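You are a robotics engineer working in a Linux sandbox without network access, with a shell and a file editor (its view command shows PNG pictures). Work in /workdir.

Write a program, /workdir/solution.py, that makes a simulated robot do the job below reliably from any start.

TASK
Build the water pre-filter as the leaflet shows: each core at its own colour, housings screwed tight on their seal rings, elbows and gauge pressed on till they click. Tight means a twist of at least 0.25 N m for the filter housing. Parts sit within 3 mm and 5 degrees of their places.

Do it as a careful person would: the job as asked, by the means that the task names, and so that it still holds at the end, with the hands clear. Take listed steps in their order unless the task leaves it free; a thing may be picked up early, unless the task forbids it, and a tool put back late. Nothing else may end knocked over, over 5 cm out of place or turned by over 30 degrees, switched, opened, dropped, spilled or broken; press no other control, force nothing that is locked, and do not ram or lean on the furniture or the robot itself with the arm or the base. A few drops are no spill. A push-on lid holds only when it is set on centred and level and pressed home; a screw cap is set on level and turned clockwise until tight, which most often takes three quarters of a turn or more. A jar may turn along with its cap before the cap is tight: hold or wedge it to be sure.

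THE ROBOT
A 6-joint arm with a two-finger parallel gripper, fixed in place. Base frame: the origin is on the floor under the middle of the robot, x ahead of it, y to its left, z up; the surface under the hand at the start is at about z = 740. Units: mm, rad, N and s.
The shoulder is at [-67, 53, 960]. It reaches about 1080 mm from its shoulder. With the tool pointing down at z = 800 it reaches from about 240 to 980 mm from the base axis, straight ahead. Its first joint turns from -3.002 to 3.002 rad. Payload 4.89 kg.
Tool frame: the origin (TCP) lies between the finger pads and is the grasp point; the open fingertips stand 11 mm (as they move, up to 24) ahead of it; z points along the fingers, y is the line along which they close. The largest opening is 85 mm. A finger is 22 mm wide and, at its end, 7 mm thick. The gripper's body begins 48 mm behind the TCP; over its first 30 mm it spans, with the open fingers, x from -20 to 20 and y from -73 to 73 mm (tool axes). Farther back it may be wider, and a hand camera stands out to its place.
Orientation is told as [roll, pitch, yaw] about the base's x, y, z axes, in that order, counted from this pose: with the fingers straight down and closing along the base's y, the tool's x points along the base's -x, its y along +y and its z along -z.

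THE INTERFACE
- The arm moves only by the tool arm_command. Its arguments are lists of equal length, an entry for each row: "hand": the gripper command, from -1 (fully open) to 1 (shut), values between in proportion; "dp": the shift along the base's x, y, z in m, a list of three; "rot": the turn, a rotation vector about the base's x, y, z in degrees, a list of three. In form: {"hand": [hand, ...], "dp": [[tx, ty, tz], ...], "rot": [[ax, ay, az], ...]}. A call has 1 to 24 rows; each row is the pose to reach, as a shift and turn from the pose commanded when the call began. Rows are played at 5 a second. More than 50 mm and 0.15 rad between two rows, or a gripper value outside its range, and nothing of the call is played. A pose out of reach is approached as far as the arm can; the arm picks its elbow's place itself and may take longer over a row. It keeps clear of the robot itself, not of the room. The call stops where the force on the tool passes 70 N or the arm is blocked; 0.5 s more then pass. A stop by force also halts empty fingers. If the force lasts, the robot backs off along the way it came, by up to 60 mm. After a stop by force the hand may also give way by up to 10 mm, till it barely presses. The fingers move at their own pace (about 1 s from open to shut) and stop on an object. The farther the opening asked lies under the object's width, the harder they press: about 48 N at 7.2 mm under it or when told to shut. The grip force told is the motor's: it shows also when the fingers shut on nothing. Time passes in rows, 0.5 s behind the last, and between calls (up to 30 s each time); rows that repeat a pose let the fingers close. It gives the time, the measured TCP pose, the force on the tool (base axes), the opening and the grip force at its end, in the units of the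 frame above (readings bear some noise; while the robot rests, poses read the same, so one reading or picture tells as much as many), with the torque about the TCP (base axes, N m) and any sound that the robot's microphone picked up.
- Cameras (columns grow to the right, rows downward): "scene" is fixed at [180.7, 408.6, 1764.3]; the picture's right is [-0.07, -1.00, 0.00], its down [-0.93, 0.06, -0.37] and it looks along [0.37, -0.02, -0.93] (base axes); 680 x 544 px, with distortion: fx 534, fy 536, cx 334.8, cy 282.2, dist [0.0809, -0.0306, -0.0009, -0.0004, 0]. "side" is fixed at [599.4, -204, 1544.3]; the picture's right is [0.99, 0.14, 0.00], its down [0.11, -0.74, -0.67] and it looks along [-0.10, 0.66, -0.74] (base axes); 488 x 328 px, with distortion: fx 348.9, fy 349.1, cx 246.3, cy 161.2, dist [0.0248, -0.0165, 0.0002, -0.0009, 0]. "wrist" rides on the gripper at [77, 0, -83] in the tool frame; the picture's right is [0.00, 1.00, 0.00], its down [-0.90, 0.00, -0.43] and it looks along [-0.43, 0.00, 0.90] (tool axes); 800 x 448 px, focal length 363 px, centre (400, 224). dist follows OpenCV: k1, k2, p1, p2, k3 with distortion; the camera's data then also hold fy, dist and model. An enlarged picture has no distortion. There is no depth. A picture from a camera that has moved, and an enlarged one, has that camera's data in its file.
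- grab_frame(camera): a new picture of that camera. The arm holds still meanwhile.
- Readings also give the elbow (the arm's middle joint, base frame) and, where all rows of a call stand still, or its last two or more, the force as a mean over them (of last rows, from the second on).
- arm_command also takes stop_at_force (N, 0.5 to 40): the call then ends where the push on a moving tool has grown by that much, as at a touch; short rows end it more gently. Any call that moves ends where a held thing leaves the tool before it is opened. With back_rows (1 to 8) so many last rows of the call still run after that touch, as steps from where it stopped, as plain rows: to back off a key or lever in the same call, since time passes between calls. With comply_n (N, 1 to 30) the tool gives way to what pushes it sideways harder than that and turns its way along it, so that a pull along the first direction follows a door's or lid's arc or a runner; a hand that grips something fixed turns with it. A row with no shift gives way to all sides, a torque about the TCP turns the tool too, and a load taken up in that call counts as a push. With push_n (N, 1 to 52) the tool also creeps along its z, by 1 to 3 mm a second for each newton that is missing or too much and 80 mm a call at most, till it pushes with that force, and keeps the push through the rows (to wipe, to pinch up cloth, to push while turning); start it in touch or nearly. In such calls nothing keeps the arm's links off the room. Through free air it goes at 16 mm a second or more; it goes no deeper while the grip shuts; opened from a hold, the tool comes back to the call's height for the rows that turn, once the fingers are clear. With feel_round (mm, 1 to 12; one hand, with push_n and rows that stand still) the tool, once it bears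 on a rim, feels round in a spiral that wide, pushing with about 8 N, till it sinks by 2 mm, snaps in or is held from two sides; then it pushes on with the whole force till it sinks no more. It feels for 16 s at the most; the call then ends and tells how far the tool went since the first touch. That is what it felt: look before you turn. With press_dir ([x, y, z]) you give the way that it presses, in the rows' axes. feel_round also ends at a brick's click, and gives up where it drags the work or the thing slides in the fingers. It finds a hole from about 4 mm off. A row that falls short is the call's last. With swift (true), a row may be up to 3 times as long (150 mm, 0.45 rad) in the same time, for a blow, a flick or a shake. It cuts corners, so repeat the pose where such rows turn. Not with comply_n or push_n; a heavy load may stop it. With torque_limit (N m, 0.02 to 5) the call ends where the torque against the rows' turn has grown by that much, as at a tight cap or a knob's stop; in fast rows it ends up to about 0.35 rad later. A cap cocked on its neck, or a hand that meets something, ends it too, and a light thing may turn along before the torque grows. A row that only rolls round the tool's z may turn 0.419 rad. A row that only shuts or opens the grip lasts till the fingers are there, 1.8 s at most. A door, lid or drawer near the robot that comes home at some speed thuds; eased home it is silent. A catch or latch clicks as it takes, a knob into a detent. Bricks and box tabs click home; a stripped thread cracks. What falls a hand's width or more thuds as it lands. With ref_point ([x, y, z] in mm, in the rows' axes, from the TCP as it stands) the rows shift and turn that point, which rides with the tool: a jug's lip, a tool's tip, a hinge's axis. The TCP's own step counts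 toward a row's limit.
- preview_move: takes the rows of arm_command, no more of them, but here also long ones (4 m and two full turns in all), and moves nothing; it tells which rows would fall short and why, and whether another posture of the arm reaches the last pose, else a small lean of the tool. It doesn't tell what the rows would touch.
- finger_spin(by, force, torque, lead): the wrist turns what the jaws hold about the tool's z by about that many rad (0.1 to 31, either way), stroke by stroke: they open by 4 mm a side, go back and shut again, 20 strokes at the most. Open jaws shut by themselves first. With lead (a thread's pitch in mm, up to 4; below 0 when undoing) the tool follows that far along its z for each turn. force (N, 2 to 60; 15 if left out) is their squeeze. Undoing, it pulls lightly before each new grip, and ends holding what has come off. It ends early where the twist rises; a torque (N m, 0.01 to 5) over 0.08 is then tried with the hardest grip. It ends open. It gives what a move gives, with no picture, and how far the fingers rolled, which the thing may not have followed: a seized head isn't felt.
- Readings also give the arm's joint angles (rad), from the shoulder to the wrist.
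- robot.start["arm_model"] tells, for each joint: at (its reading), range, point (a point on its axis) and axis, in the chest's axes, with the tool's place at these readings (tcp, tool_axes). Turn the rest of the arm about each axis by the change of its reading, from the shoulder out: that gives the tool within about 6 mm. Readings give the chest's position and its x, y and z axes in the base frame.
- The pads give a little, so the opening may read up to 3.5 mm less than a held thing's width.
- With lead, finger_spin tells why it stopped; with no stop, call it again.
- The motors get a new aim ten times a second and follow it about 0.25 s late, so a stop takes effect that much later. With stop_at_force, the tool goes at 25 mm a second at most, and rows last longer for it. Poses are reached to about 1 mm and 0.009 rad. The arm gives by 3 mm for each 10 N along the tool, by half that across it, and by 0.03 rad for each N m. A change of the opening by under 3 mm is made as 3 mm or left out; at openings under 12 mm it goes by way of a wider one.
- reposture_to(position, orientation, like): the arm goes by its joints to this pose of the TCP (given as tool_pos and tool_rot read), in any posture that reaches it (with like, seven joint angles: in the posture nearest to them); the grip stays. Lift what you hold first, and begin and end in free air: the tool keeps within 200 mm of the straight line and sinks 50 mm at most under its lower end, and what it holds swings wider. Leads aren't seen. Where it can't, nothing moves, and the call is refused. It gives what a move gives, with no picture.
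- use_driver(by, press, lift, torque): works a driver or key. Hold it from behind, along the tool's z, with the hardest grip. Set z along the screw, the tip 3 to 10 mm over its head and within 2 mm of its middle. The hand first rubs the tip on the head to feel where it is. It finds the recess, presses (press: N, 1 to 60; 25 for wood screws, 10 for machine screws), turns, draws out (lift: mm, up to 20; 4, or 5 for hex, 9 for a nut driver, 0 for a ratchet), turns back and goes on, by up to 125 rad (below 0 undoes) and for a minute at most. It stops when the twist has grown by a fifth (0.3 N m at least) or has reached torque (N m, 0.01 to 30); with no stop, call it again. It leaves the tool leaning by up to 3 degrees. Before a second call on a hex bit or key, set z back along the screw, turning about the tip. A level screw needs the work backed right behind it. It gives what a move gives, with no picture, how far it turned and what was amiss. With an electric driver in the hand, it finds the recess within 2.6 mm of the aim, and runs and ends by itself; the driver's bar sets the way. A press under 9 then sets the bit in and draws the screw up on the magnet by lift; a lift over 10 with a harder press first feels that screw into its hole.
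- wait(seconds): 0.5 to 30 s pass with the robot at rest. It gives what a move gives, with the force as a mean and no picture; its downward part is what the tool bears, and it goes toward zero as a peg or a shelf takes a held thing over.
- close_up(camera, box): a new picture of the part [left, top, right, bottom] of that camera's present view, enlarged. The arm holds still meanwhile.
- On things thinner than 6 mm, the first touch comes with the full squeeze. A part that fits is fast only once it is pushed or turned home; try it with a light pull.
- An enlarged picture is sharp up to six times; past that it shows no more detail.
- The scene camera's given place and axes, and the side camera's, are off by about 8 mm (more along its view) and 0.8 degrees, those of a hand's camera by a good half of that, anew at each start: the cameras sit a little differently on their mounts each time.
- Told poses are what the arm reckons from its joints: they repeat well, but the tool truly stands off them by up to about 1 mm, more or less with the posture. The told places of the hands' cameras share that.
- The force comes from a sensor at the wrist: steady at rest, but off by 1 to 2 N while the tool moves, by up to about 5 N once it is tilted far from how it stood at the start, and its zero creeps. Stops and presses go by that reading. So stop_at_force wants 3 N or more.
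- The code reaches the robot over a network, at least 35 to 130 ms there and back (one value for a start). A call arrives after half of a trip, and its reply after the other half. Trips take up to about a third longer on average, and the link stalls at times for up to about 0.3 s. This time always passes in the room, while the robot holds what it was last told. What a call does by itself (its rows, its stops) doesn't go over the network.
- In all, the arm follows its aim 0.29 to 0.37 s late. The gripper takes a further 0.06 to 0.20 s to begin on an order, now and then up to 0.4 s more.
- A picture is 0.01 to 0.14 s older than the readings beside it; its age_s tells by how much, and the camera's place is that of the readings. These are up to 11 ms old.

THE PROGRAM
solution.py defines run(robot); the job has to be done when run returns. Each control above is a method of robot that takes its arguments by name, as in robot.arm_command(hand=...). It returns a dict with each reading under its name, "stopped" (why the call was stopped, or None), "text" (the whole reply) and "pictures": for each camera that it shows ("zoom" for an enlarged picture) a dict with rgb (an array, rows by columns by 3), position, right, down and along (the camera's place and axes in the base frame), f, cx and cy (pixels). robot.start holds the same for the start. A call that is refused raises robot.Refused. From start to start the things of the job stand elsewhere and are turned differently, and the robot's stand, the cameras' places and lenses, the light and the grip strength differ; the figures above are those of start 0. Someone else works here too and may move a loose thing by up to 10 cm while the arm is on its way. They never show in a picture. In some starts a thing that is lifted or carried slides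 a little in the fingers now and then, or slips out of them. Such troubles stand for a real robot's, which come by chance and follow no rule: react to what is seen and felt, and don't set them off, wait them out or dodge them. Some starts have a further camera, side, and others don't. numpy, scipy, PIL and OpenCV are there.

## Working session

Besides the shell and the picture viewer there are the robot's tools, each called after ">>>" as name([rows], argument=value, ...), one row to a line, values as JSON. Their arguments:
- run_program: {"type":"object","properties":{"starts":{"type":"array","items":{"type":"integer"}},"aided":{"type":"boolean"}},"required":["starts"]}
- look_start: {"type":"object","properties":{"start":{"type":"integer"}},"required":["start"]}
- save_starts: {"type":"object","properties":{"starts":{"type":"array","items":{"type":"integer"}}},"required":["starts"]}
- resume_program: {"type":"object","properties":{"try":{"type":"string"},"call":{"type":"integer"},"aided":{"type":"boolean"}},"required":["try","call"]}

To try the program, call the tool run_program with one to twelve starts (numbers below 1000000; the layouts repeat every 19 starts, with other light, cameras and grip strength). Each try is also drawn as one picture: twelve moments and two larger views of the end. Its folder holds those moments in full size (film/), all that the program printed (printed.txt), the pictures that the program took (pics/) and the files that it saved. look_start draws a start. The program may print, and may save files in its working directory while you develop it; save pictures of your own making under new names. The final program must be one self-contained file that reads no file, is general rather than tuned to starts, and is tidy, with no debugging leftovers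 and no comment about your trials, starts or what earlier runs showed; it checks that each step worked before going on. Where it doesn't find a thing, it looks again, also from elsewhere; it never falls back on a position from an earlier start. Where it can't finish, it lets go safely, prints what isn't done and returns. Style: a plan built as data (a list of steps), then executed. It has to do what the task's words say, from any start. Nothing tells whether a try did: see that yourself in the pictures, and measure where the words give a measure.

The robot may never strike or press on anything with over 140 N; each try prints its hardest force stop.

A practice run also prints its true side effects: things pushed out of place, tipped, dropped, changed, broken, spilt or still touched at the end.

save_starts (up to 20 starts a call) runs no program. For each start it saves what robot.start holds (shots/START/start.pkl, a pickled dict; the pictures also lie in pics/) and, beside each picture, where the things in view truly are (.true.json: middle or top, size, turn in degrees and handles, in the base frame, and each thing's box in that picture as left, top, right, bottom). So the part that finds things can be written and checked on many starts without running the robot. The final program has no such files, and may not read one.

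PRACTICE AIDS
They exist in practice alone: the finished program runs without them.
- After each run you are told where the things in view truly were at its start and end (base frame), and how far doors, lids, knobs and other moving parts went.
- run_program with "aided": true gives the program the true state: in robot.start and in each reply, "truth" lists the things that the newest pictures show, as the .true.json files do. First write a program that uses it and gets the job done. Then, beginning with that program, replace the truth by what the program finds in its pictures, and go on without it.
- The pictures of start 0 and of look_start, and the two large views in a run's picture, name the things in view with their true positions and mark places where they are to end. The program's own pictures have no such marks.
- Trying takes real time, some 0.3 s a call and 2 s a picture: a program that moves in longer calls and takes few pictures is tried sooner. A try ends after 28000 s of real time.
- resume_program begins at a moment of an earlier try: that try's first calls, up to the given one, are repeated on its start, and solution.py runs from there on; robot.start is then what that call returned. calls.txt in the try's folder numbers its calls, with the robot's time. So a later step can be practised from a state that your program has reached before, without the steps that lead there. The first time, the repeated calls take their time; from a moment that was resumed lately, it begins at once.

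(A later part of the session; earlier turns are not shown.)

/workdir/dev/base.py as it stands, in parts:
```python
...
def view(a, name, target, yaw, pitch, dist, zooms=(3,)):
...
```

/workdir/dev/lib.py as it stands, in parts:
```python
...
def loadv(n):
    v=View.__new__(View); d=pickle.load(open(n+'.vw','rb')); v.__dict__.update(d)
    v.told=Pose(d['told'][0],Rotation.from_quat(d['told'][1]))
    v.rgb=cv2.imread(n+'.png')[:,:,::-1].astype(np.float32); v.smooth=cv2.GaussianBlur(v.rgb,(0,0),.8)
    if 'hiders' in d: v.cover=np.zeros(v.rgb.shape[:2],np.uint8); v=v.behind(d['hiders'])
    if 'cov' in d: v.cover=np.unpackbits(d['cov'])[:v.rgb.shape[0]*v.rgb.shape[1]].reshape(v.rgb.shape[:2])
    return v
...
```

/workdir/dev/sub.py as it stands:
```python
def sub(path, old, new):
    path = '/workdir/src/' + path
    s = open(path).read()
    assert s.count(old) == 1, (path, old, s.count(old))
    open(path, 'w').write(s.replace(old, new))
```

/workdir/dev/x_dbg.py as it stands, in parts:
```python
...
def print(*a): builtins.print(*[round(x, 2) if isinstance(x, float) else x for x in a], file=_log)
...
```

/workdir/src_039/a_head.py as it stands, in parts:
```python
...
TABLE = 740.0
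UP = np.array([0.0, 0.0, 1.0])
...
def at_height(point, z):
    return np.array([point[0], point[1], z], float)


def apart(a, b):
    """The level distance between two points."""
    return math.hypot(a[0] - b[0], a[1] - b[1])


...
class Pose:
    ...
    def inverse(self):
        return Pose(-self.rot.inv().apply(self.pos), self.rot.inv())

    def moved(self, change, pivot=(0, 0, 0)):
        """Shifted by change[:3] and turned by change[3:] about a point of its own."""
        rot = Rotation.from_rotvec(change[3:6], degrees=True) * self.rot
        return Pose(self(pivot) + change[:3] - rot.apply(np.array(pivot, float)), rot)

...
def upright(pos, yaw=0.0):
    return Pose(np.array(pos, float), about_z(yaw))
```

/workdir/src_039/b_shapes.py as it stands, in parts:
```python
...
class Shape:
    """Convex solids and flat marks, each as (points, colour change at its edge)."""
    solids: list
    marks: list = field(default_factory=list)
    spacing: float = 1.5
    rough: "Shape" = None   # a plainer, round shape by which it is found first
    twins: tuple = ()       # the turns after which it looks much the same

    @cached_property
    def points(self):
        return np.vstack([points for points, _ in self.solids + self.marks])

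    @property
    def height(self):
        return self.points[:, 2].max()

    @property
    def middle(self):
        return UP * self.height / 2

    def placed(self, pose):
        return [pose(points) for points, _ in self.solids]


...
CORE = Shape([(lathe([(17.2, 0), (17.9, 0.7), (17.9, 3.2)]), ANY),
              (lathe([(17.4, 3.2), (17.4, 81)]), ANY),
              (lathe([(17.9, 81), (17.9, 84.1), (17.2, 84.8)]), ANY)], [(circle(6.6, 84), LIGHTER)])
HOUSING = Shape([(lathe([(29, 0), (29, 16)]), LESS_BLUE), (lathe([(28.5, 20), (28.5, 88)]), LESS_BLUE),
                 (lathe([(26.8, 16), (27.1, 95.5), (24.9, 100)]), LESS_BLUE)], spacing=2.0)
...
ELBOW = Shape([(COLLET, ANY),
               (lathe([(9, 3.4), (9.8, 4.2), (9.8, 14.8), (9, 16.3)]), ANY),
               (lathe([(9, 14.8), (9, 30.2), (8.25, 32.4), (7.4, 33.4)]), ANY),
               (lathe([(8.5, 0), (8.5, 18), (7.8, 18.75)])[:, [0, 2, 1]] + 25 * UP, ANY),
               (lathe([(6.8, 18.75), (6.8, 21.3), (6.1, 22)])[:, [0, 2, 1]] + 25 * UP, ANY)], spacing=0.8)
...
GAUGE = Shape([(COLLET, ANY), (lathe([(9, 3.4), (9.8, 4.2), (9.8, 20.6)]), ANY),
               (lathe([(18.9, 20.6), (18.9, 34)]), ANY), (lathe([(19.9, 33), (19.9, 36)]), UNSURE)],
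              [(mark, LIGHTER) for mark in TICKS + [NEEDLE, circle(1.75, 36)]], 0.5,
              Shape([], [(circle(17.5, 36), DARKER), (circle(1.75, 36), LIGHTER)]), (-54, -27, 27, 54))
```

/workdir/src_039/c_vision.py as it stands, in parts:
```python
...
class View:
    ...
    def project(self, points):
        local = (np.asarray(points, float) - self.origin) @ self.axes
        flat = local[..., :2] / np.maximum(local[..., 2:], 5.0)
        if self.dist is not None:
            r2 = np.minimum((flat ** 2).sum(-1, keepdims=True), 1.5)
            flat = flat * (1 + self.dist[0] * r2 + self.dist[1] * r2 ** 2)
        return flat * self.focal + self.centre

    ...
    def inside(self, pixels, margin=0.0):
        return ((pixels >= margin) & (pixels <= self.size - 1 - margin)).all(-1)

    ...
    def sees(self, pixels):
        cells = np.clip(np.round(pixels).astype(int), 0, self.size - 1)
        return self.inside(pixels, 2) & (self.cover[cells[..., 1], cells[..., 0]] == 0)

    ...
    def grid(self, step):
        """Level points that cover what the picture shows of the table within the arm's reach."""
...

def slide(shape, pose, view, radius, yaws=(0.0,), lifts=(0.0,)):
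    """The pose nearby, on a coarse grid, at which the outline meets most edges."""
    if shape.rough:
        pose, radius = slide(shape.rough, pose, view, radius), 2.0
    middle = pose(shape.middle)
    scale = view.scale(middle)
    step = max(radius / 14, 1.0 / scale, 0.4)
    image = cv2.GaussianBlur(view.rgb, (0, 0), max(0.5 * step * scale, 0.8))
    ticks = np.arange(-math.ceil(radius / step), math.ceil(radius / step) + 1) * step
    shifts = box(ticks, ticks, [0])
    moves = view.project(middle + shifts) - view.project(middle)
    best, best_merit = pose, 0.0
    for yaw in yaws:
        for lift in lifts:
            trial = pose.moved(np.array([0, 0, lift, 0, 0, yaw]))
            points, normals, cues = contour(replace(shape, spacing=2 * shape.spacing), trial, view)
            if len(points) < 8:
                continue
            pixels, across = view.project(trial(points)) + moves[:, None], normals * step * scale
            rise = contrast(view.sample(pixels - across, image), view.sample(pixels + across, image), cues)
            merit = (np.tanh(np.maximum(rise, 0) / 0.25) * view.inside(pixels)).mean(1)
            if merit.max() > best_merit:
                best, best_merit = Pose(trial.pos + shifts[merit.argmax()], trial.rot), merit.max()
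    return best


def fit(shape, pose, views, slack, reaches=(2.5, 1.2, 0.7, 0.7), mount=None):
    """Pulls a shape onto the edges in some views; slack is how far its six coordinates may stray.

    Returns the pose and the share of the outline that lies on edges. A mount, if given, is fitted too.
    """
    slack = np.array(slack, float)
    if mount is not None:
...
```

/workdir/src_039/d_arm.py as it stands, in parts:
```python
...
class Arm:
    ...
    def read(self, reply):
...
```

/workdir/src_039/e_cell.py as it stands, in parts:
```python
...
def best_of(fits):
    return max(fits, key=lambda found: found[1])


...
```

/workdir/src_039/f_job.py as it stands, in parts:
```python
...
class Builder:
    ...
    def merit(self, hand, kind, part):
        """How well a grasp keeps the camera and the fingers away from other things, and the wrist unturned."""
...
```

View /workdir/v/a.png

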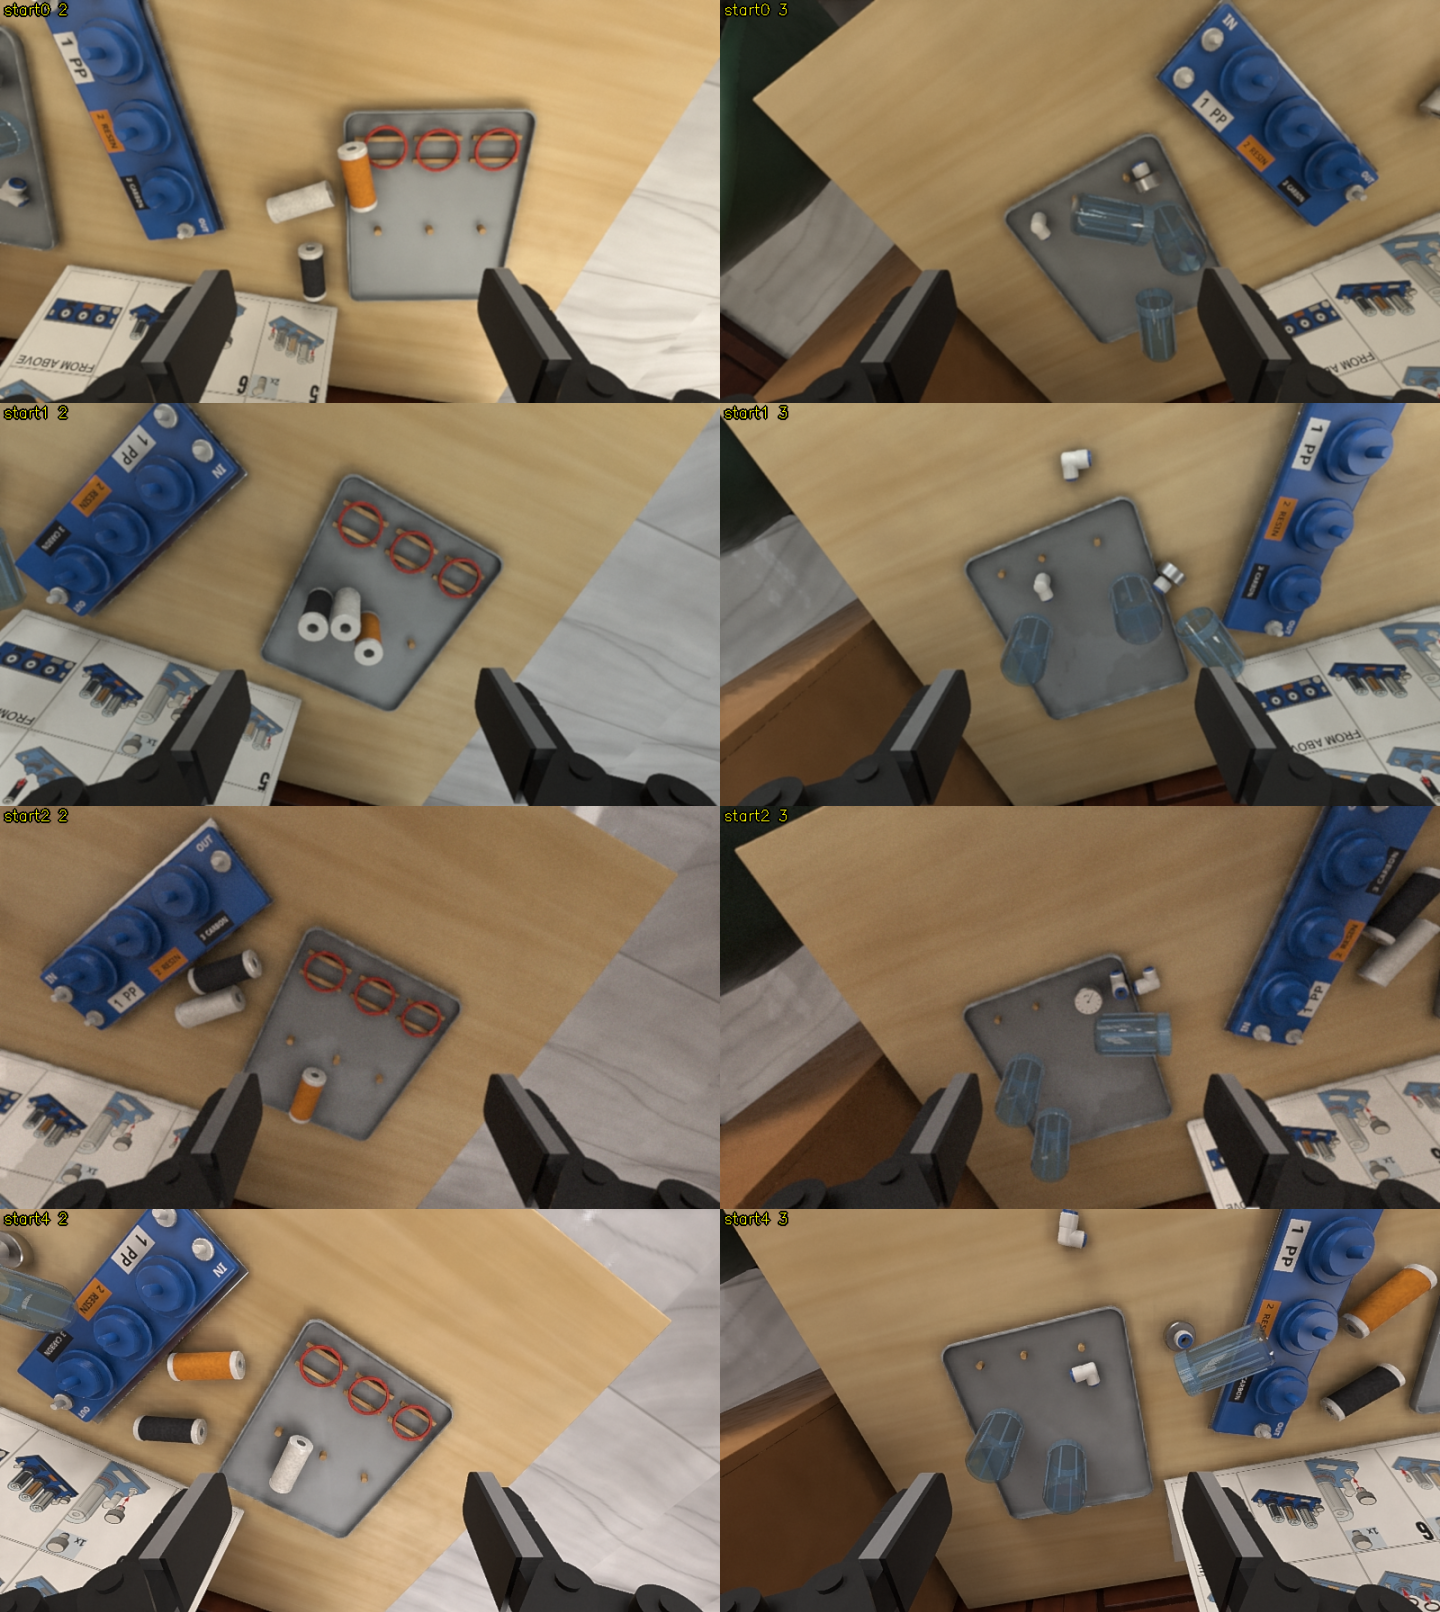

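```bash
cd /workdir; cat > /tmp/e4.py <<'EOF'
exec(open('/workdir/dev/sub.py').read())
sub('c_vision.py', '''def slide(shape, pose, view, radius, yaws=(0.0,), lifts=(0.0,)):
    """The pose nearby, on a coarse grid, at which the outline meets most edges."""
    if shape.rough:
        pose, radius = slide(shape.rough, pose, view, radius), 2.0
    middle''', '''def scan(shape, pose, view, radius, yaws=(0.0,), lifts=(0.0,)):
    """The pose nearby, on a coarse grid, at which the outline meets most edges, and its merit."""
    middle''')
sub('c_vision.py', '''pose.moved(np.array([0, 0, lift, 0, 0, yaw]))''', '''pose.moved(np.array([0, 0, lift, 0, 0, yaw]), shape.middle)''')
sub('c_vision.py', '''trial.rot), merit.max()
    return best
''', '''trial.rot), merit.max()
    return best, best_merit


def slide(shape, pose, view, radius, yaws=(0.0,), lifts=(0.0,)):
    """The best pose of a scan, which begins with the shape's plainer form if it has one."""
    if shape.rough:
        pose, radius = slide(shape.rough, pose, view, radius), 2.0
    return scan(shape, pose, view, radius, yaws, lifts)[0]
''')
sub('b_shapes.py', '''    def placed(self, pose):''', '''    @cached_property
    def bare(self):
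        """The solids alone, as they are seen from any side."""
        return Shape([(points, np.nan_to_num(cue)) for points, cue in self.solids], spacing=max(self.spacing, 1.0))

    def resting(self, tilt, roll):
        """The pose of the shape when it has fallen over, with its middle above the origin."""
        rot = Rotation.from_euler("zy", [roll, tilt], degrees=True)
        return Pose(-at_height(rot.apply(self.middle), rot.apply(self.points)[:, 2].min()), rot)

    def placed(self, pose):''')
EOF
python /tmp/e4.py; cat > dev/t26.py <<'EOF'
exec(open('/workdir/dev/lib.py').read())
from multiprocessing import Pool
FALLS={'core':(CORE,[(90,0)]),'housing':(HOUSING,[(90,0)]),'elbow':(ELBOW,[(90,0),(90,180),(180,0)]),'gauge':(GAUGE,[(80,0),(180,0)])}
def cands(shape,falls,view):
    bare=copy.copy(view); bare.cover=np.zeros_like(view.cover)
    C=view.grid(100).reshape(-1,3)+UP*TABLE
    C=C[view.inside(view.project(C),-30)&(np.linalg.norm((C-view.origin)[:,:2],axis=1)<480)]
    out=[]
    for c in C:
        P,m=best_of(scan(shape.bare,upright(c)*shape.resting(*f),bare,56,range(0,360,15)) for f in falls)
        if view.sees(view.project(P(shape.points))).mean()>.8: out.append((P,m))
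    return sorted(out,key=lambda o:-o[1]),len(C)
def one(a):
    d,i,k=a; v=loadv(f'{d}/ov{i}'); mp,my,T=v.extra; shape,falls=FALLS[k]; M=upright(mp,my)
    T=[t for t in T if k in t['name'] and 'tray' not in t['name'] and t['tilt']>30 and v.sees(v.project(np.array(t['centre'])))]
    if not T: return ''
    t0=time.time(); out,n=cands(shape,falls,v); s=f'{d[-1]} {i} {k} {n} {time.time()-t0:.0f}s:'
    hit=set()
    for P,m in out[:9]:
        c=P(shape.middle); j=[j for j,t in enumerate(T) if apart(c,t['centre'])<15]; hit|=set(j)
        x,y,_=M.inverse()(c)
        s+=f" {m:.2f}{'*' if j else 'm' if abs(x)<165 and abs(y+11)<60 else ''}"
    return s+f'  missed {len(T)-len(hit)}/{len(T)}'
if __name__=='__main__':
  with Pool(2) as p:
    for s in p.map(one,[(d,i,k) for d in sorted(glob.glob('runs/040_*')) for i in (2,3,4) for k in FALLS]):
        if s: print(s)
EOF
time python dev/t26.py
```

```text
0 2 core 41 8s: 0.87* 0.83* 0.83* 0.81 0.80* 0.77 0.75 0.72m 0.72*  missed 0/3
0 2 elbow 41 15s: 0.96 0.94 0.89 0.87m 0.84 0.84 0.81 0.81 0.79  missed 1/1
0 3 housing 40 8s: 0.80m 0.80* 0.77m 0.76* 0.74m 0.70m 0.68* 0.66m 0.66m  missed 0/2
0 3 elbow 40 14s: 0.98 0.94 0.93m 0.93m 0.91m 0.91m 0.89 0.88m 0.87  missed 1/1
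0 3 gauge 40 12s: 0.87m 0.81m 0.79m 0.78m 0.72m 0.71* 0.71m 0.70* 0.70m  missed 0/1
0 4 core 44 8s: 0.94 0.91 0.90* 0.84 0.83* 0.82* 0.79 0.79 0.79  missed 0/3
0 4 housing 44 8s: 0.82 0.79m 0.78m 0.75 0.72 0.67m 0.64m 0.60m 0.59*  missed 0/1
0 4 elbow 44 15s: 0.96 0.96m 0.95 0.95m 0.95m 0.95 0.94 0.94 0.94  missed 1/1
0 4 gauge 44 12s: 0.91 0.88 0.87 0.86 0.85 0.85m 0.84 0.83 0.83  missed 1/1
1 3 housing 43 8s: 0.72m 0.72* 0.71m 0.69* 0.69m 0.63m 0.55 0.53 0.53  missed 0/1
1 3 elbow 43 15s: 1.00 0.98 0.97 0.97 0.97 0.97 0.96* 0.95 0.94  missed 0/1
1 3 gauge 43 13s: 0.97 0.97 0.93 0.93m 0.90 0.83m 0.80* 0.79* 0.79m  missed 0/1
1 4 housing 42 8s: 0.80m 0.77m 0.77* 0.76m 0.75m 0.71 0.70m 0.68* 0.66  missed 0/1
1 4 elbow 42 16s: 0.98 0.98m 0.97m 0.96 0.95m 0.94m 0.93m 0.92 0.92m  missed 1/1
1 4 gauge 42 13s: 0.96m 0.95 0.94 0.90 0.88 0.88 0.85 0.85 0.84  missed 1/1
2 2 core 44 8s: 0.83* 0.81* 0.80* 0.76* 0.75* 0.74m 0.71* 0.68 0.67m  missed 0/3
2 3 core 42 8s: 0.87* 0.76m 0.76* 0.73 0.73 0.71m 0.69m 0.68m 0.67m  missed 0/2
2 3 housing 42 8s: 0.80* 0.76m 0.75* 0.73 0.72m 0.72 0.66m 0.63m 0.60m  missed 0/1
2 3 elbow 42 16s: 0.99* 0.93 0.91 0.87m 0.85m 0.83 0.81m 0.80 0.79  missed 1/2
2 4 core 44 8s: 0.89* 0.88* 0.71 0.69 0.68 0.67m 0.67 0.67 0.65m  missed 1/3
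2 4 housing 44 8s: 0.78m 0.75 0.72* 0.71 0.70* 0.69m 0.68m 0.64 0.62m  missed 0/1
2 4 elbow 44 15s: 0.98m 0.98m 0.97m 0.96m 0.95m 0.95 0.94m 0.94m 0.93*  missed 1/2
4 2 core 41 8s: 0.89* 0.87* 0.84* 0.83* 0.82* 0.75 0.73 0.72 0.71m  missed 0/3
4 2 housing 41 8s: 0.75 0.75m 0.74m 0.74 0.69m 0.68m 0.68m 0.63 0.62m  missed 1/1
4 3 core 39 7s: 0.89* 0.84* 0.82 0.76m 0.70 0.65m 0.64m 0.64m 0.61  missed 0/2
4 3 housing 39 8s: 0.78 0.74m 0.69m 0.69 0.68 0.67m 0.65 0.65m 0.62*  missed 0/1
4 3 elbow 39 14s: 0.98* 0.93m 0.92* 0.92 0.89m 0.88m 0.87 0.86m 0.85m  missed 0/2
4 3 gauge 39 10s: 0.87 0.86 0.85m 0.83 0.82m 0.80 0.80 0.78m 0.74m  missed 1/1
4 4 core 41 7s: 0.88* 0.79m 0.79* 0.78* 0.77 0.76 0.72m 0.72 0.71  missed 0/3
4 4 housing 41 7s: 0.76m 0.76m 0.74* 0.73 0.73 0.72 0.69m 0.67m 0.62  missed 0/1
4 4 elbow 41 15s: 0.98 0.97 0.97m 0.96* 0.96m 0.95m 0.94m 0.93 0.93m  missed 0/1
4 4 gauge 41 12s: 0.98m 0.93 0.89 0.88 0.87m 0.85 0.84 0.84m 0.83  missed 1/1
real	3m20.389s
user	5m36.849s
sys	0m2.819s
```

```bash
cd /workdir; ls; wc -l src/*.py; diff -r src src_039 | head -150; cat dev/build.sh
```

```text
__pycache__
dev
pics
runs
shots
solution.py
src
src_019
src_025
src_026
src_032
src_038
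src_039
start0
v
   96 src/a_head.py
   89 src/b_shapes.py
  291 src/c_vision.py
  205 src/d_arm.py
  159 src/e_cell.py
  500 src/f_job.py
   33 src/g_plan.py
 1373 total
diff -r src/b_shapes.py src_039/b_shapes.py
45,54d44
<     @cached_property
<     def bare(self):
<         """The solids alone, as they are seen from any side."""
<         return Shape([(points, np.nan_to_num(cue)) for points, cue in self.solids], spacing=max(self.spacing, 1.0))
< 
<     def resting(self, tilt, roll):
<         """The pose of the shape when it has fallen over, with its middle above the origin."""
<         rot = Rotation.from_euler("zy", [roll, tilt], degrees=True)
<         return Pose(-at_height(rot.apply(self.middle), rot.apply(self.points)[:, 2].min()), rot)
< 
diff -r src/c_vision.py src_039/c_vision.py
131,132c131,134
< def scan(shape, pose, view, radius, yaws=(0.0,), lifts=(0.0,)):
<     """The pose nearby, on a coarse grid, at which the outline meets most edges, and its merit."""
---
> def slide(shape, pose, view, radius, yaws=(0.0,), lifts=(0.0,)):
>     """The pose nearby, on a coarse grid, at which the outline meets most edges."""
>     if shape.rough:
>         pose, radius = slide(shape.rough, pose, view, radius), 2.0
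143c145
<             trial = pose.moved(np.array([0, 0, lift, 0, 0, yaw]), shape.middle)
---
>             trial = pose.moved(np.array([0, 0, lift, 0, 0, yaw]))
152,159c154
<     return best, best_merit
< 
< 
< def slide(shape, pose, view, radius, yaws=(0.0,), lifts=(0.0,)):
<     """The best pose of a scan, which begins with the shape's plainer form if it has one."""
<     if shape.rough:
<         pose, radius = slide(shape.rough, pose, view, radius), 2.0
<     return scan(shape, pose, view, radius, yaws, lifts)[0]
---
>     return best
#!/bin/bash
# build.sh [extra files...]
cd /workdir; cat src/[a-y]_*.py "$@" > solution.py; python -m py_compile solution.py
```

```bash
cd /workdir; cat src/a_head.py src/b_shapes.py src/c_vision.py
```

```text
"""Builds the water pre-filter: rings, cores, housings, elbows and gauge go onto the manifold.

Lengths are in mm, angles in degrees, forces in N and twists in N m. Every part is found by
fitting its outline to camera pictures: on its tray, again in the fingers, and at last in its place.
"""
import copy
import math
from dataclasses import dataclass, field, replace
from functools import cached_property

import cv2
import numpy as np
from scipy.ndimage import maximum_filter
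from scipy.optimize import least_squares
from scipy.spatial.transform import Rotation

TABLE = 740.0
UP = np.array([0.0, 0.0, 1.0])


class Trouble(Exception):
    """A step did not work."""


def wrap(angle):
    return (angle + 180.0) % 360.0 - 180.0


def heading(yaw):
    return np.array([math.cos(math.radians(yaw)), math.sin(math.radians(yaw)), 0.0])


def azimuth(point):
    return math.degrees(math.atan2(point[1], point[0]))


def about_z(yaw):
    return Rotation.from_euler("z", yaw, degrees=True)


def at_height(point, z):
    return np.array([point[0], point[1], z], float)


def apart(a, b):
    """The level distance between two points."""
    return math.hypot(a[0] - b[0], a[1] - b[1])


@dataclass
class Pose:
    pos: np.ndarray
    rot: Rotation

    def __call__(self, points):
        return self.rot.apply(np.array(points, float)) + self.pos

    def __mul__(self, other):
        return Pose(self(other.pos), self.rot * other.rot)

    def inverse(self):
        return Pose(-self.rot.inv().apply(self.pos), self.rot.inv())

    def moved(self, change, pivot=(0, 0, 0)):
        """Shifted by change[:3] and turned by change[3:] about a point of its own."""
        rot = Rotation.from_rotvec(change[3:6], degrees=True) * self.rot
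        return Pose(self(pivot) + change[:3] - rot.apply(np.array(pivot, float)), rot)

    def raised(self, by):
        return Pose(self.pos + by * UP, self.rot)

    def at(self, z):
        return Pose(at_height(self.pos, z), self.rot)

    @property
    def axis(self):
        return self.rot.apply(UP)

    @property
    def yaw(self):
        """The turn about the vertical that, followed by the lean, gives the orientation."""
        _, _, z, w = self.rot.as_quat()
        return wrap(2 * math.degrees(math.atan2(z, w)))

    @property
    def lean(self):
        return self.rot * about_z(-self.yaw)

    @property
    def tilt(self):
        return math.degrees(self.lean.magnitude())


def upright(pos, yaw=0.0):
    return Pose(np.array(pos, float), about_z(yaw))


# ---------------------------------------------------------------------------- shapes

# The colour that rises from the inside of an edge to its outside, as weights of red, green, blue.
ANY, UNSURE = (0.0, 0.0, 0.0), (np.nan,) * 3
BLUER, LESS_BLUE, LESS_RED = (-1.0, 0.0, 1.0), (1.5, 0.0, -1.5), (-1.0, 1.0, 0.0)
LIGHTER, DARKER = (0.33, 0.33, 0.33), (-0.33, -0.33, -0.33)


def circle(radius, z, x=0.0, y=0.0, count=48):
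    angles = np.arange(count) * 2 * np.pi / count
    return np.column_stack([x + radius * np.cos(angles), y + radius * np.sin(angles), np.full(count, z)])


def lathe(profile, x=0.0, y=0.0):
    """The points of a turned solid, from pairs of radius and height."""
    return np.vstack([circle(radius, z, x, y) for radius, z in profile])


def box(xs, ys, zs):
    return np.array([(x, y, z) for x in xs for y in ys for z in zs], float)


@dataclass
class Shape:
    """Convex solids and flat marks, each as (points, colour change at its edge)."""
    solids: list
    marks: list = field(default_factory=list)
    spacing: float = 1.5
    rough: "Shape" = None   # a plainer, round shape by which it is found first
    twins: tuple = ()       # the turns after which it looks much the same

    @cached_property
    def points(self):
        return np.vstack([points for points, _ in self.solids + self.marks])

    @property
    def height(self):
        return self.points[:, 2].max()

    @property
    def middle(self):
        return UP * self.height / 2

    @cached_property
    def bare(self):
        """The solids alone, as they are seen from any side."""
        return Shape([(points, np.nan_to_num(cue)) for points, cue in self.solids], spacing=max(self.spacing, 1.0))

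    def resting(self, tilt, roll):
        """The pose of the shape when it has fallen over, with its middle above the origin."""
        rot = Rotation.from_euler("zy", [roll, tilt], degrees=True)
        return Pose(-at_height(rot.apply(self.middle), rot.apply(self.points)[:, 2].min()), rot)

    def placed(self, pose):
        return [pose(points) for points, _ in self.solids]


BOSSES = {"white": -82.0, "orange": 0.0, "black": 82.0}
NIPPLES = {"IN": (-143.0, 0.0), "OUT": (143.0, 0.0), "GAUGE": (-138.0, -46.0)}
LABEL_Y, DECK = -49.0, 22.0
RING_SEAT, HOUSING_SEAT, BOSS_TOP, SPIGOT_TOP = 34.0, 39.0, 48.0, 68.0
NIPPLE_SEAT, NIPPLE_TOP = 28.0, 42.0

MANIFOLD = Shape(
    [(lathe(profile, x, y), BLUER) for x, y in NIPPLES.values()
     for profile in ([(11, 22), (11, 27), (10, 28)], [(4.7, 28), (4.7, 41.3), (4.0, 42)])],
    [(box((x - 25, x + 25), (LABEL_Y - 11, LABEL_Y + 11), [DECK]), BLUER) for x in BOSSES.values()], 2.0)
THREAD = lathe([(23.2, 34), (23.2, 48)])
BOSS_SOLIDS = [points + [x, 0, 0] for x in BOSSES.values()
               for points in (lathe([(33, 22), (33, 32)]), THREAD, lathe([(5.8, 48), (5.8, 68)]))]
RING = Shape([(lathe([(27.3, 0), (28.1, 1.3), (28.1, 4.1), (27.3, 5.4)]), LESS_RED)])
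CORE = Shape([(lathe([(17.2, 0), (17.9, 0.7), (17.9, 3.2)]), ANY),
              (lathe([(17.4, 3.2), (17.4, 81)]), ANY),
              (lathe([(17.9, 81), (17.9, 84.1), (17.2, 84.8)]), ANY)], [(circle(6.6, 84), LIGHTER)])
HOUSING = Shape([(lathe([(29, 0), (29, 16)]), LESS_BLUE), (lathe([(28.5, 20), (28.5, 88)]), LESS_BLUE),
                 (lathe([(26.8, 16), (27.1, 95.5), (24.9, 100)]), LESS_BLUE)], spacing=2.0)
COLLET = lathe([(8.1, 0), (8.8, 0.7), (8.8, 3.4)])
ELBOW = Shape([(COLLET, ANY),
               (lathe([(9, 3.4), (9.8, 4.2), (9.8, 14.8), (9, 16.3)]), ANY),
               (lathe([(9, 14.8), (9, 30.2), (8.25, 32.4), (7.4, 33.4)]), ANY),
               (lathe([(8.5, 0), (8.5, 18), (7.8, 18.75)])[:, [0, 2, 1]] + 25 * UP, ANY),
               (lathe([(6.8, 18.75), (6.8, 21.3), (6.1, 22)])[:, [0, 2, 1]] + 25 * UP, ANY)], spacing=0.8)
TICKS = [about_z(90 + 27 * i).apply(box((12.5, 15.7), (-0.4, 0.4), [36])) for i in range(-5, 5)]
NEEDLE = about_z(-135).apply(box((3, 15.6), (-0.4, 0.4), [36]))
GAUGE = Shape([(COLLET, ANY), (lathe([(9, 3.4), (9.8, 4.2), (9.8, 20.6)]), ANY),
               (lathe([(18.9, 20.6), (18.9, 34)]), ANY), (lathe([(19.9, 33), (19.9, 36)]), UNSURE)],
              [(mark, LIGHTER) for mark in TICKS + [NEEDLE, circle(1.75, 36)]], 0.5,
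              Shape([], [(circle(17.5, 36), DARKER), (circle(1.75, 36), LIGHTER)]), (-54, -27, 27, 54))

# ---------------------------------------------------------------------------- vision

class View:
    """A picture, the place of its camera, and the parts of it where things are known to be hidden."""

    def __init__(self, picture, mount=(0.0,) * 6):
        self.rgb = picture["rgb"].astype(np.float32)
        self.smooth = cv2.GaussianBlur(self.rgb, (0, 0), 0.8)
        axes = np.column_stack([picture["right"], picture["down"], picture["along"]])
        self.told = Pose(np.array(picture["position"], float), Rotation.from_matrix(axes))
        self.focal = np.array([picture["f"], picture.get("fy", picture["f"])])
        self.centre = np.array([picture["cx"], picture["cy"]]) - 0.5
        self.dist = picture.get("dist")
        self.size = np.array(self.rgb.shape[1::-1])
        self.cover = np.zeros(self.rgb.shape[:2], np.uint8)
        self.set_mount(mount)

    def set_mount(self, mount):
        """Corrects the told place of the camera by a shift and a turn in its own axes."""
        camera = self.told * upright((0, 0, 0)).moved(np.array(mount))
        self.origin, self.axes = camera.pos, camera.rot.as_matrix()

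    def project(self, points):
        local = (np.asarray(points, float) - self.origin) @ self.axes
        flat = local[..., :2] / np.maximum(local[..., 2:], 5.0)
        if self.dist is not None:
            r2 = np.minimum((flat ** 2).sum(-1, keepdims=True), 1.5)
            flat = flat * (1 + self.dist[0] * r2 + self.dist[1] * r2 ** 2)
        return flat * self.focal + self.centre

    def scale(self, point):
        """Pixels for each mm at a point."""
        return self.focal[0] / max((point - self.origin) @ self.axes[:, 2], 5.0)

    def inside(self, pixels, margin=0.0):
        return ((pixels >= margin) & (pixels <= self.size - 1 - margin)).all(-1)

    def behind(self, solids):
        """The same view, in which some more solids hide things."""
        view = copy.copy(self)
        view.cover = self.cover.copy()
        for points in solids:
            hull = cv2.convexHull(np.clip(np.round(self.project(points)), -5000, 5000).astype(np.int32))
            cv2.fillConvexPoly(view.cover, hull, 1)
            cv2.polylines(view.cover, [hull], True, 1, 4)
        return view

    def relative_to(self, pose):
        """The same view, for points that are given in the frame of a pose."""
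        view = copy.copy(self)
        view.origin, view.axes = pose.inverse()(self.origin), pose.rot.inv().as_matrix() @ self.axes
        return view

    def sees(self, pixels):
        cells = np.clip(np.round(pixels).astype(int), 0, self.size - 1)
        return self.inside(pixels, 2) & (self.cover[cells[..., 1], cells[..., 0]] == 0)

    def sample(self, pixels, image=None):
        flat = pixels.reshape(-1, pixels.shape[-2], 2).astype(np.float32)
        image = self.smooth if image is None else image
        values = cv2.remap(image, flat, None, cv2.INTER_LINEAR, borderMode=cv2.BORDER_REPLICATE)
        return values.reshape(pixels.shape[:-1] + (3,))

    def colour(self, points):
        return np.median(self.sample(self.project(points)), axis=0)

    def plan(self, grid, z):
        """The picture laid flat onto a grid of level points at one height, and where it is valid."""
        pixels = self.project(grid + UP * z)
        return self.sample(pixels), self.sees(pixels)

    def grid(self, step):
        """Level points that cover what the picture shows of the table within the arm's reach."""
        corners = (box((0, self.size[0]), (0, self.size[1]), [0])[:, :2] - self.centre) / self.focal
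        rays = np.column_stack([corners, np.ones(4)]) @ self.axes.T
        hits = self.origin + rays * (self.origin[2] - TABLE) / np.maximum(-rays[:, 2:], 0.3)
        low, high = np.clip(hits.min(0) - 60, -1100, 900), np.clip(hits.max(0) + 60, -900, 1100)
        xs, ys = np.meshgrid(np.arange(low[0], high[0], step), np.arange(low[1], high[1], step))
        return np.dstack([xs, ys, np.zeros_like(xs)])


def contour(shape, pose, view):
    """The visible edge points of a shape, with their outward directions and colour changes."""
    step = max(shape.spacing * view.scale(pose(shape.middle)), 1.5)
    edges, hulls = [], []
    for points, cue in shape.solids + shape.marks:
        pixels = view.project(pose(points))
        order = cv2.convexHull(pixels.astype(np.float32), returnPoints=False)[:, 0]
        order = np.append(order, order[0])
        sides = np.diff(pixels[order], axis=0)
        lengths = np.maximum(np.linalg.norm(sides, axis=1), 1e-6)
        normals = sides[:, ::-1] * [1, -1] / lengths[:, None]
        along = np.append(0, np.cumsum(lengths))
        stops = np.linspace(0, along[-1], int(np.clip(along[-1] / step, 6, 400)), endpoint=False) + 0.01
        side = np.minimum(np.searchsorted(along, stops) - 1, len(sides) - 1)
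        edge = np.column_stack([np.interp(stops, along, points[order, axis]) for axis in range(3)])
        edges.append(np.hstack([edge, normals[side], np.tile(cue, (len(edge), 1))]))
        hulls.append((normals, (normals * pixels[order[:-1]]).sum(1)))
    owners = np.repeat(np.arange(len(edges)), [len(edge) for edge in edges])
    edges = np.vstack(edges)
    pixels = view.project(pose(edges[:, :3]))
    seen = view.sees(pixels) & np.isfinite(edges[:, 5])
    for index, (normals, offsets) in enumerate(hulls[:len(shape.solids)]):
        seen &= (owners == index) | (owners >= len(shape.solids)) | ((pixels @ normals.T - offsets).max(1) > 1)
    return edges[seen, :3], edges[seen, 3:5], edges[seen, 5:]


def contrast(inner, outer, cues):
    """How much the colour changes the expected way across an edge, relative to the light there."""
    change = outer - inner
    rise = np.where(cues.any(-1), (change * cues).sum(-1), np.linalg.norm(change, axis=-1) * 0.58)
    return rise / ((inner + outer).mean(-1) / 2 + 25)


def find_edges(view, pixels, normals, cues, reach):
    """The best edge along each normal, within a reach in pixels."""
    offsets = np.arange(-math.ceil(reach) - 2, math.ceil(reach) + 2.1, 0.5)
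    values = view.sample(pixels[:, None] + normals[:, None] * offsets[:, None])
    rise = contrast(values[:, :-6], values[:, 6:], cues[:, None])
    linear = rise * ((values[:, :-6] + values[:, 6:]).mean(-1) / 2 + 25)
    offsets = offsets[4:-4]
    peaks = (linear[:, 1:-1] >= linear[:, :-2]) & (linear[:, 1:-1] > linear[:, 2:]) & (rise[:, 1:-1] > 0.05)
    merit = peaks * np.sqrt(np.clip(rise[:, 1:-1], 0, 0.5)) * np.exp(-0.5 * (offsets / reach) ** 2)
    best, rows = merit.argmax(1), np.arange(len(pixels))
    before, peak, after = (linear[rows, best + i] for i in range(3))
    fine = np.clip(0.25 * (before - after) / np.minimum(before - 2 * peak + after, -1e-6), -0.5, 0.5)
    return pixels + normals * (offsets[best] + fine)[:, None], merit[rows, best] > 0


def scan(shape, pose, view, radius, yaws=(0.0,), lifts=(0.0,)):
    """The pose nearby, on a coarse grid, at which the outline meets most edges, and its merit."""
    middle = pose(shape.middle)
    scale = view.scale(middle)
    step = max(radius / 14, 1.0 / scale, 0.4)
    image = cv2.GaussianBlur(view.rgb, (0, 0), max(0.5 * step * scale, 0.8))
    ticks = np.arange(-math.ceil(radius / step), math.ceil(radius / step) + 1) * step
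    shifts = box(ticks, ticks, [0])
    moves = view.project(middle + shifts) - view.project(middle)
    best, best_merit = pose, 0.0
    for yaw in yaws:
        for lift in lifts:
            trial = pose.moved(np.array([0, 0, lift, 0, 0, yaw]), shape.middle)
            points, normals, cues = contour(replace(shape, spacing=2 * shape.spacing), trial, view)
            if len(points) < 8:
                continue
            pixels, across = view.project(trial(points)) + moves[:, None], normals * step * scale
            rise = contrast(view.sample(pixels - across, image), view.sample(pixels + across, image), cues)
            merit = (np.tanh(np.maximum(rise, 0) / 0.25) * view.inside(pixels)).mean(1)
            if merit.max() > best_merit:
                best, best_merit = Pose(trial.pos + shifts[merit.argmax()], trial.rot), merit.max()
    return best, best_merit


def slide(shape, pose, view, radius, yaws=(0.0,), lifts=(0.0,)):
    """The best pose of a scan, which begins with the shape's plainer form if it has one."""
    if shape.rough:
        pose, radius = slide(shape.rough, pose, view, radius), 2.0
    return scan(shape, pose, view, radius, yaws, lifts)[0]


def fit(shape, pose, views, slack, reaches=(2.5, 1.2, 0.7, 0.7), mount=None):
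    """Pulls a shape onto the edges in some views; slack is how far its six coordinates may stray.

    Returns the pose and the share of the outline that lies on edges. A mount, if given, is fitted too.
    """
    slack = np.array(slack, float)
    if mount is not None:
        slack = np.append(slack, [10, 10, 10, 1, 1, 1])
    change, support, pivot = np.zeros(len(slack)), 0.0, shape.middle
    first_mount = None if mount is None else mount.copy()

    def misses(scaled):
        placed = pose.moved(scaled * slack, pivot)
        if mount is not None:
            mount[:] = first_mount + (scaled * slack)[6:]
            for view in views:
                view.set_mount(mount)
        return np.concatenate([((view.project(placed(points)) - edges) * normals).sum(1) / unit
                               for view, points, normals, edges, unit in matches])

    def costs(scaled):
        miss = misses(scaled)
        return np.append(np.sign(miss) * np.sqrt(np.log1p(miss ** 2)) * 0.5, scaled)

    for reach in reaches:
        placed, matches, total = pose.moved(change * slack, pivot), [], 0
        for view in views:
            points, normals, cues = contour(shape, placed, view)
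            if len(points) == 0:
                continue
            pixel_reach = max(reach * view.scale(placed(points).mean(0)), 1.5)
            edges, good = find_edges(view, view.project(placed(points)), normals, cues, pixel_reach)
            matches.append((view, points[good], normals[good], edges[good], pixel_reach / 3))
            total += len(points)
        if sum(len(match[1]) for match in matches) < 12:
            return pose, 0.0
        matches = [match for match in matches if len(match[1])]
        change = least_squares(costs, change, method="lm", xtol=1e-4, ftol=1e-4, max_nfev=150).x
        support = (np.abs(misses(change)) < 2).sum() / max(total, 30)
    return pose.moved(change * slack, pivot), support


def whiteness(rgb):
    return np.log(rgb.min(-1) + 10)


def blueness(rgb):
    return (rgb[..., 2] - rgb[..., 0]) / (rgb[..., 2] + rgb[..., 0] + 20)


def warmth(rgb):
    return (rgb[..., 1] - rgb[..., 2]) / (rgb[..., 1] + rgb[..., 2] + 20)


def redness(rgb):
    """The red of the seal rings, spread a little so that a leaning one still covers a circle."""
    red = (rgb[..., 0] - rgb[..., 1]) / (rgb[..., 0] + rgb[..., 1] + 20) - warmth(rgb)
    return maximum_filter(np.clip(red, 0, 0.3), 3)


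def tint(rgb):
    """The blue of clear plastic; the deep blue of the manifold does not count."""
    blue = blueness(rgb)
    return np.where(blue > 0.35, -1, blue)


def find_manifold(views, last=None):
    """The rough pose of the manifold in the view that shows it best, or None. It is turned much like the last."""
    yaws = range(0, 360, 5) if last is None else last.yaw + np.arange(-60, 61, 5)
    merit, pose = max((likeliest_manifold(view, yaws) for view in views), key=lambda found: found[0])
    return pose if merit > 0.35 else None


def likeliest_manifold(view, yaws):
    """The merit and the pose of the best match for the manifold's blue body and its three labels."""
    step = 4.0
    grid = view.grid(step)
    rgb, valid = view.plan(grid, TABLE + DECK)
    blue = np.clip((blueness(rgb) - 0.18) / 0.12, 0, 1) * valid
    orange = np.clip((-blueness(rgb) - 0.35) / 0.15, 0, 1) * valid
    deck_light = np.median(rgb[blue > 0.9].max(-1)) if (blue > 0.9).any() else 255
    light = np.clip(np.log((rgb.max(-1) + 10) / (deck_light + 10)), -0.5, 0.3) * (1 - blue) * valid
    ticks = np.arange(-50, 51) * step
    cells = np.dstack(np.meshgrid(ticks, ticks) + (np.zeros((101, 101)),)).reshape(-1, 3)
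    best = (0.0, None)
    for yaw in yaws:
        x, y, _ = about_z(-yaw).apply(cells).T.reshape(3, 101, 101)
        labels = [(abs(x - at) < 23) & (abs(y - LABEL_Y) < 10) for at in BOSSES.values()]
        body = (abs(x) < 156) & (abs(y + 11) < 50) & ~np.any(labels, axis=0)
        rim = (abs(x) < 185) & (abs(y + 11) < 85) & ~((abs(x) < 165) & (abs(y + 11) < 65))
        white, middle, black, body, rim = (mask / mask.sum() for mask in labels + [body, rim])
        merit = sum(cv2.filter2D(image.astype(np.float32), -1, kernel.astype(np.float32),
                                 borderType=cv2.BORDER_CONSTANT) for image, kernel in
                    [(blue, body - rim - 0.1 * (white + middle + black)), (orange, 0.2 * middle),
                     (light, 0.25 * (white - black))])
        if merit.max() > best[0]:
            best = (merit.max(), upright(grid.reshape(-1, 3)[merit.argmax()] + UP * TABLE, yaw))
    return best


def spots(view, signature, count):
    """Likely places of a part, best first: where its colour stands out from the surroundings.

    A signature lists the colour, circles (radius, height) on the part, groups of circles off it
    with the share of each group that must be clear, and the least contrast.
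    """
    channel, on, offs, least = signature
    step = 2.0
    grid = view.grid(step)
    plans = {}

    def probes(circles):
        found = []
        for radius, z in circles:
            if z not in plans:
                rgb, valid = view.plan(grid, TABLE + z)
                plans[z] = np.where(valid, cv2.blur(channel(rgb), (2, 2)), np.nan)
            shifts = np.round(circle(radius, 0, count=12)[:, 1::-1] / step).astype(int)
            found += [np.roll(plans[z], shift, axis=(0, 1)) for shift in shifts]
        return np.array(found)

    def ranked(values, share):
        return np.sort(values, axis=0)[int(share * (len(values) - 1))]

    merit = ranked(np.nan_to_num(probes(on), nan=-9), 0.2)
    merit -= np.max([ranked(np.nan_to_num(probes(circles), nan=9), share) for circles, share in offs], axis=0)
    merit = cv2.GaussianBlur(np.maximum(merit, 0), (0, 0), 0.8)
    peaks = (merit == maximum_filter(merit, 15)) & (merit > least)
    return list(grid[peaks][np.argsort(-merit[peaks])[:count]])
```

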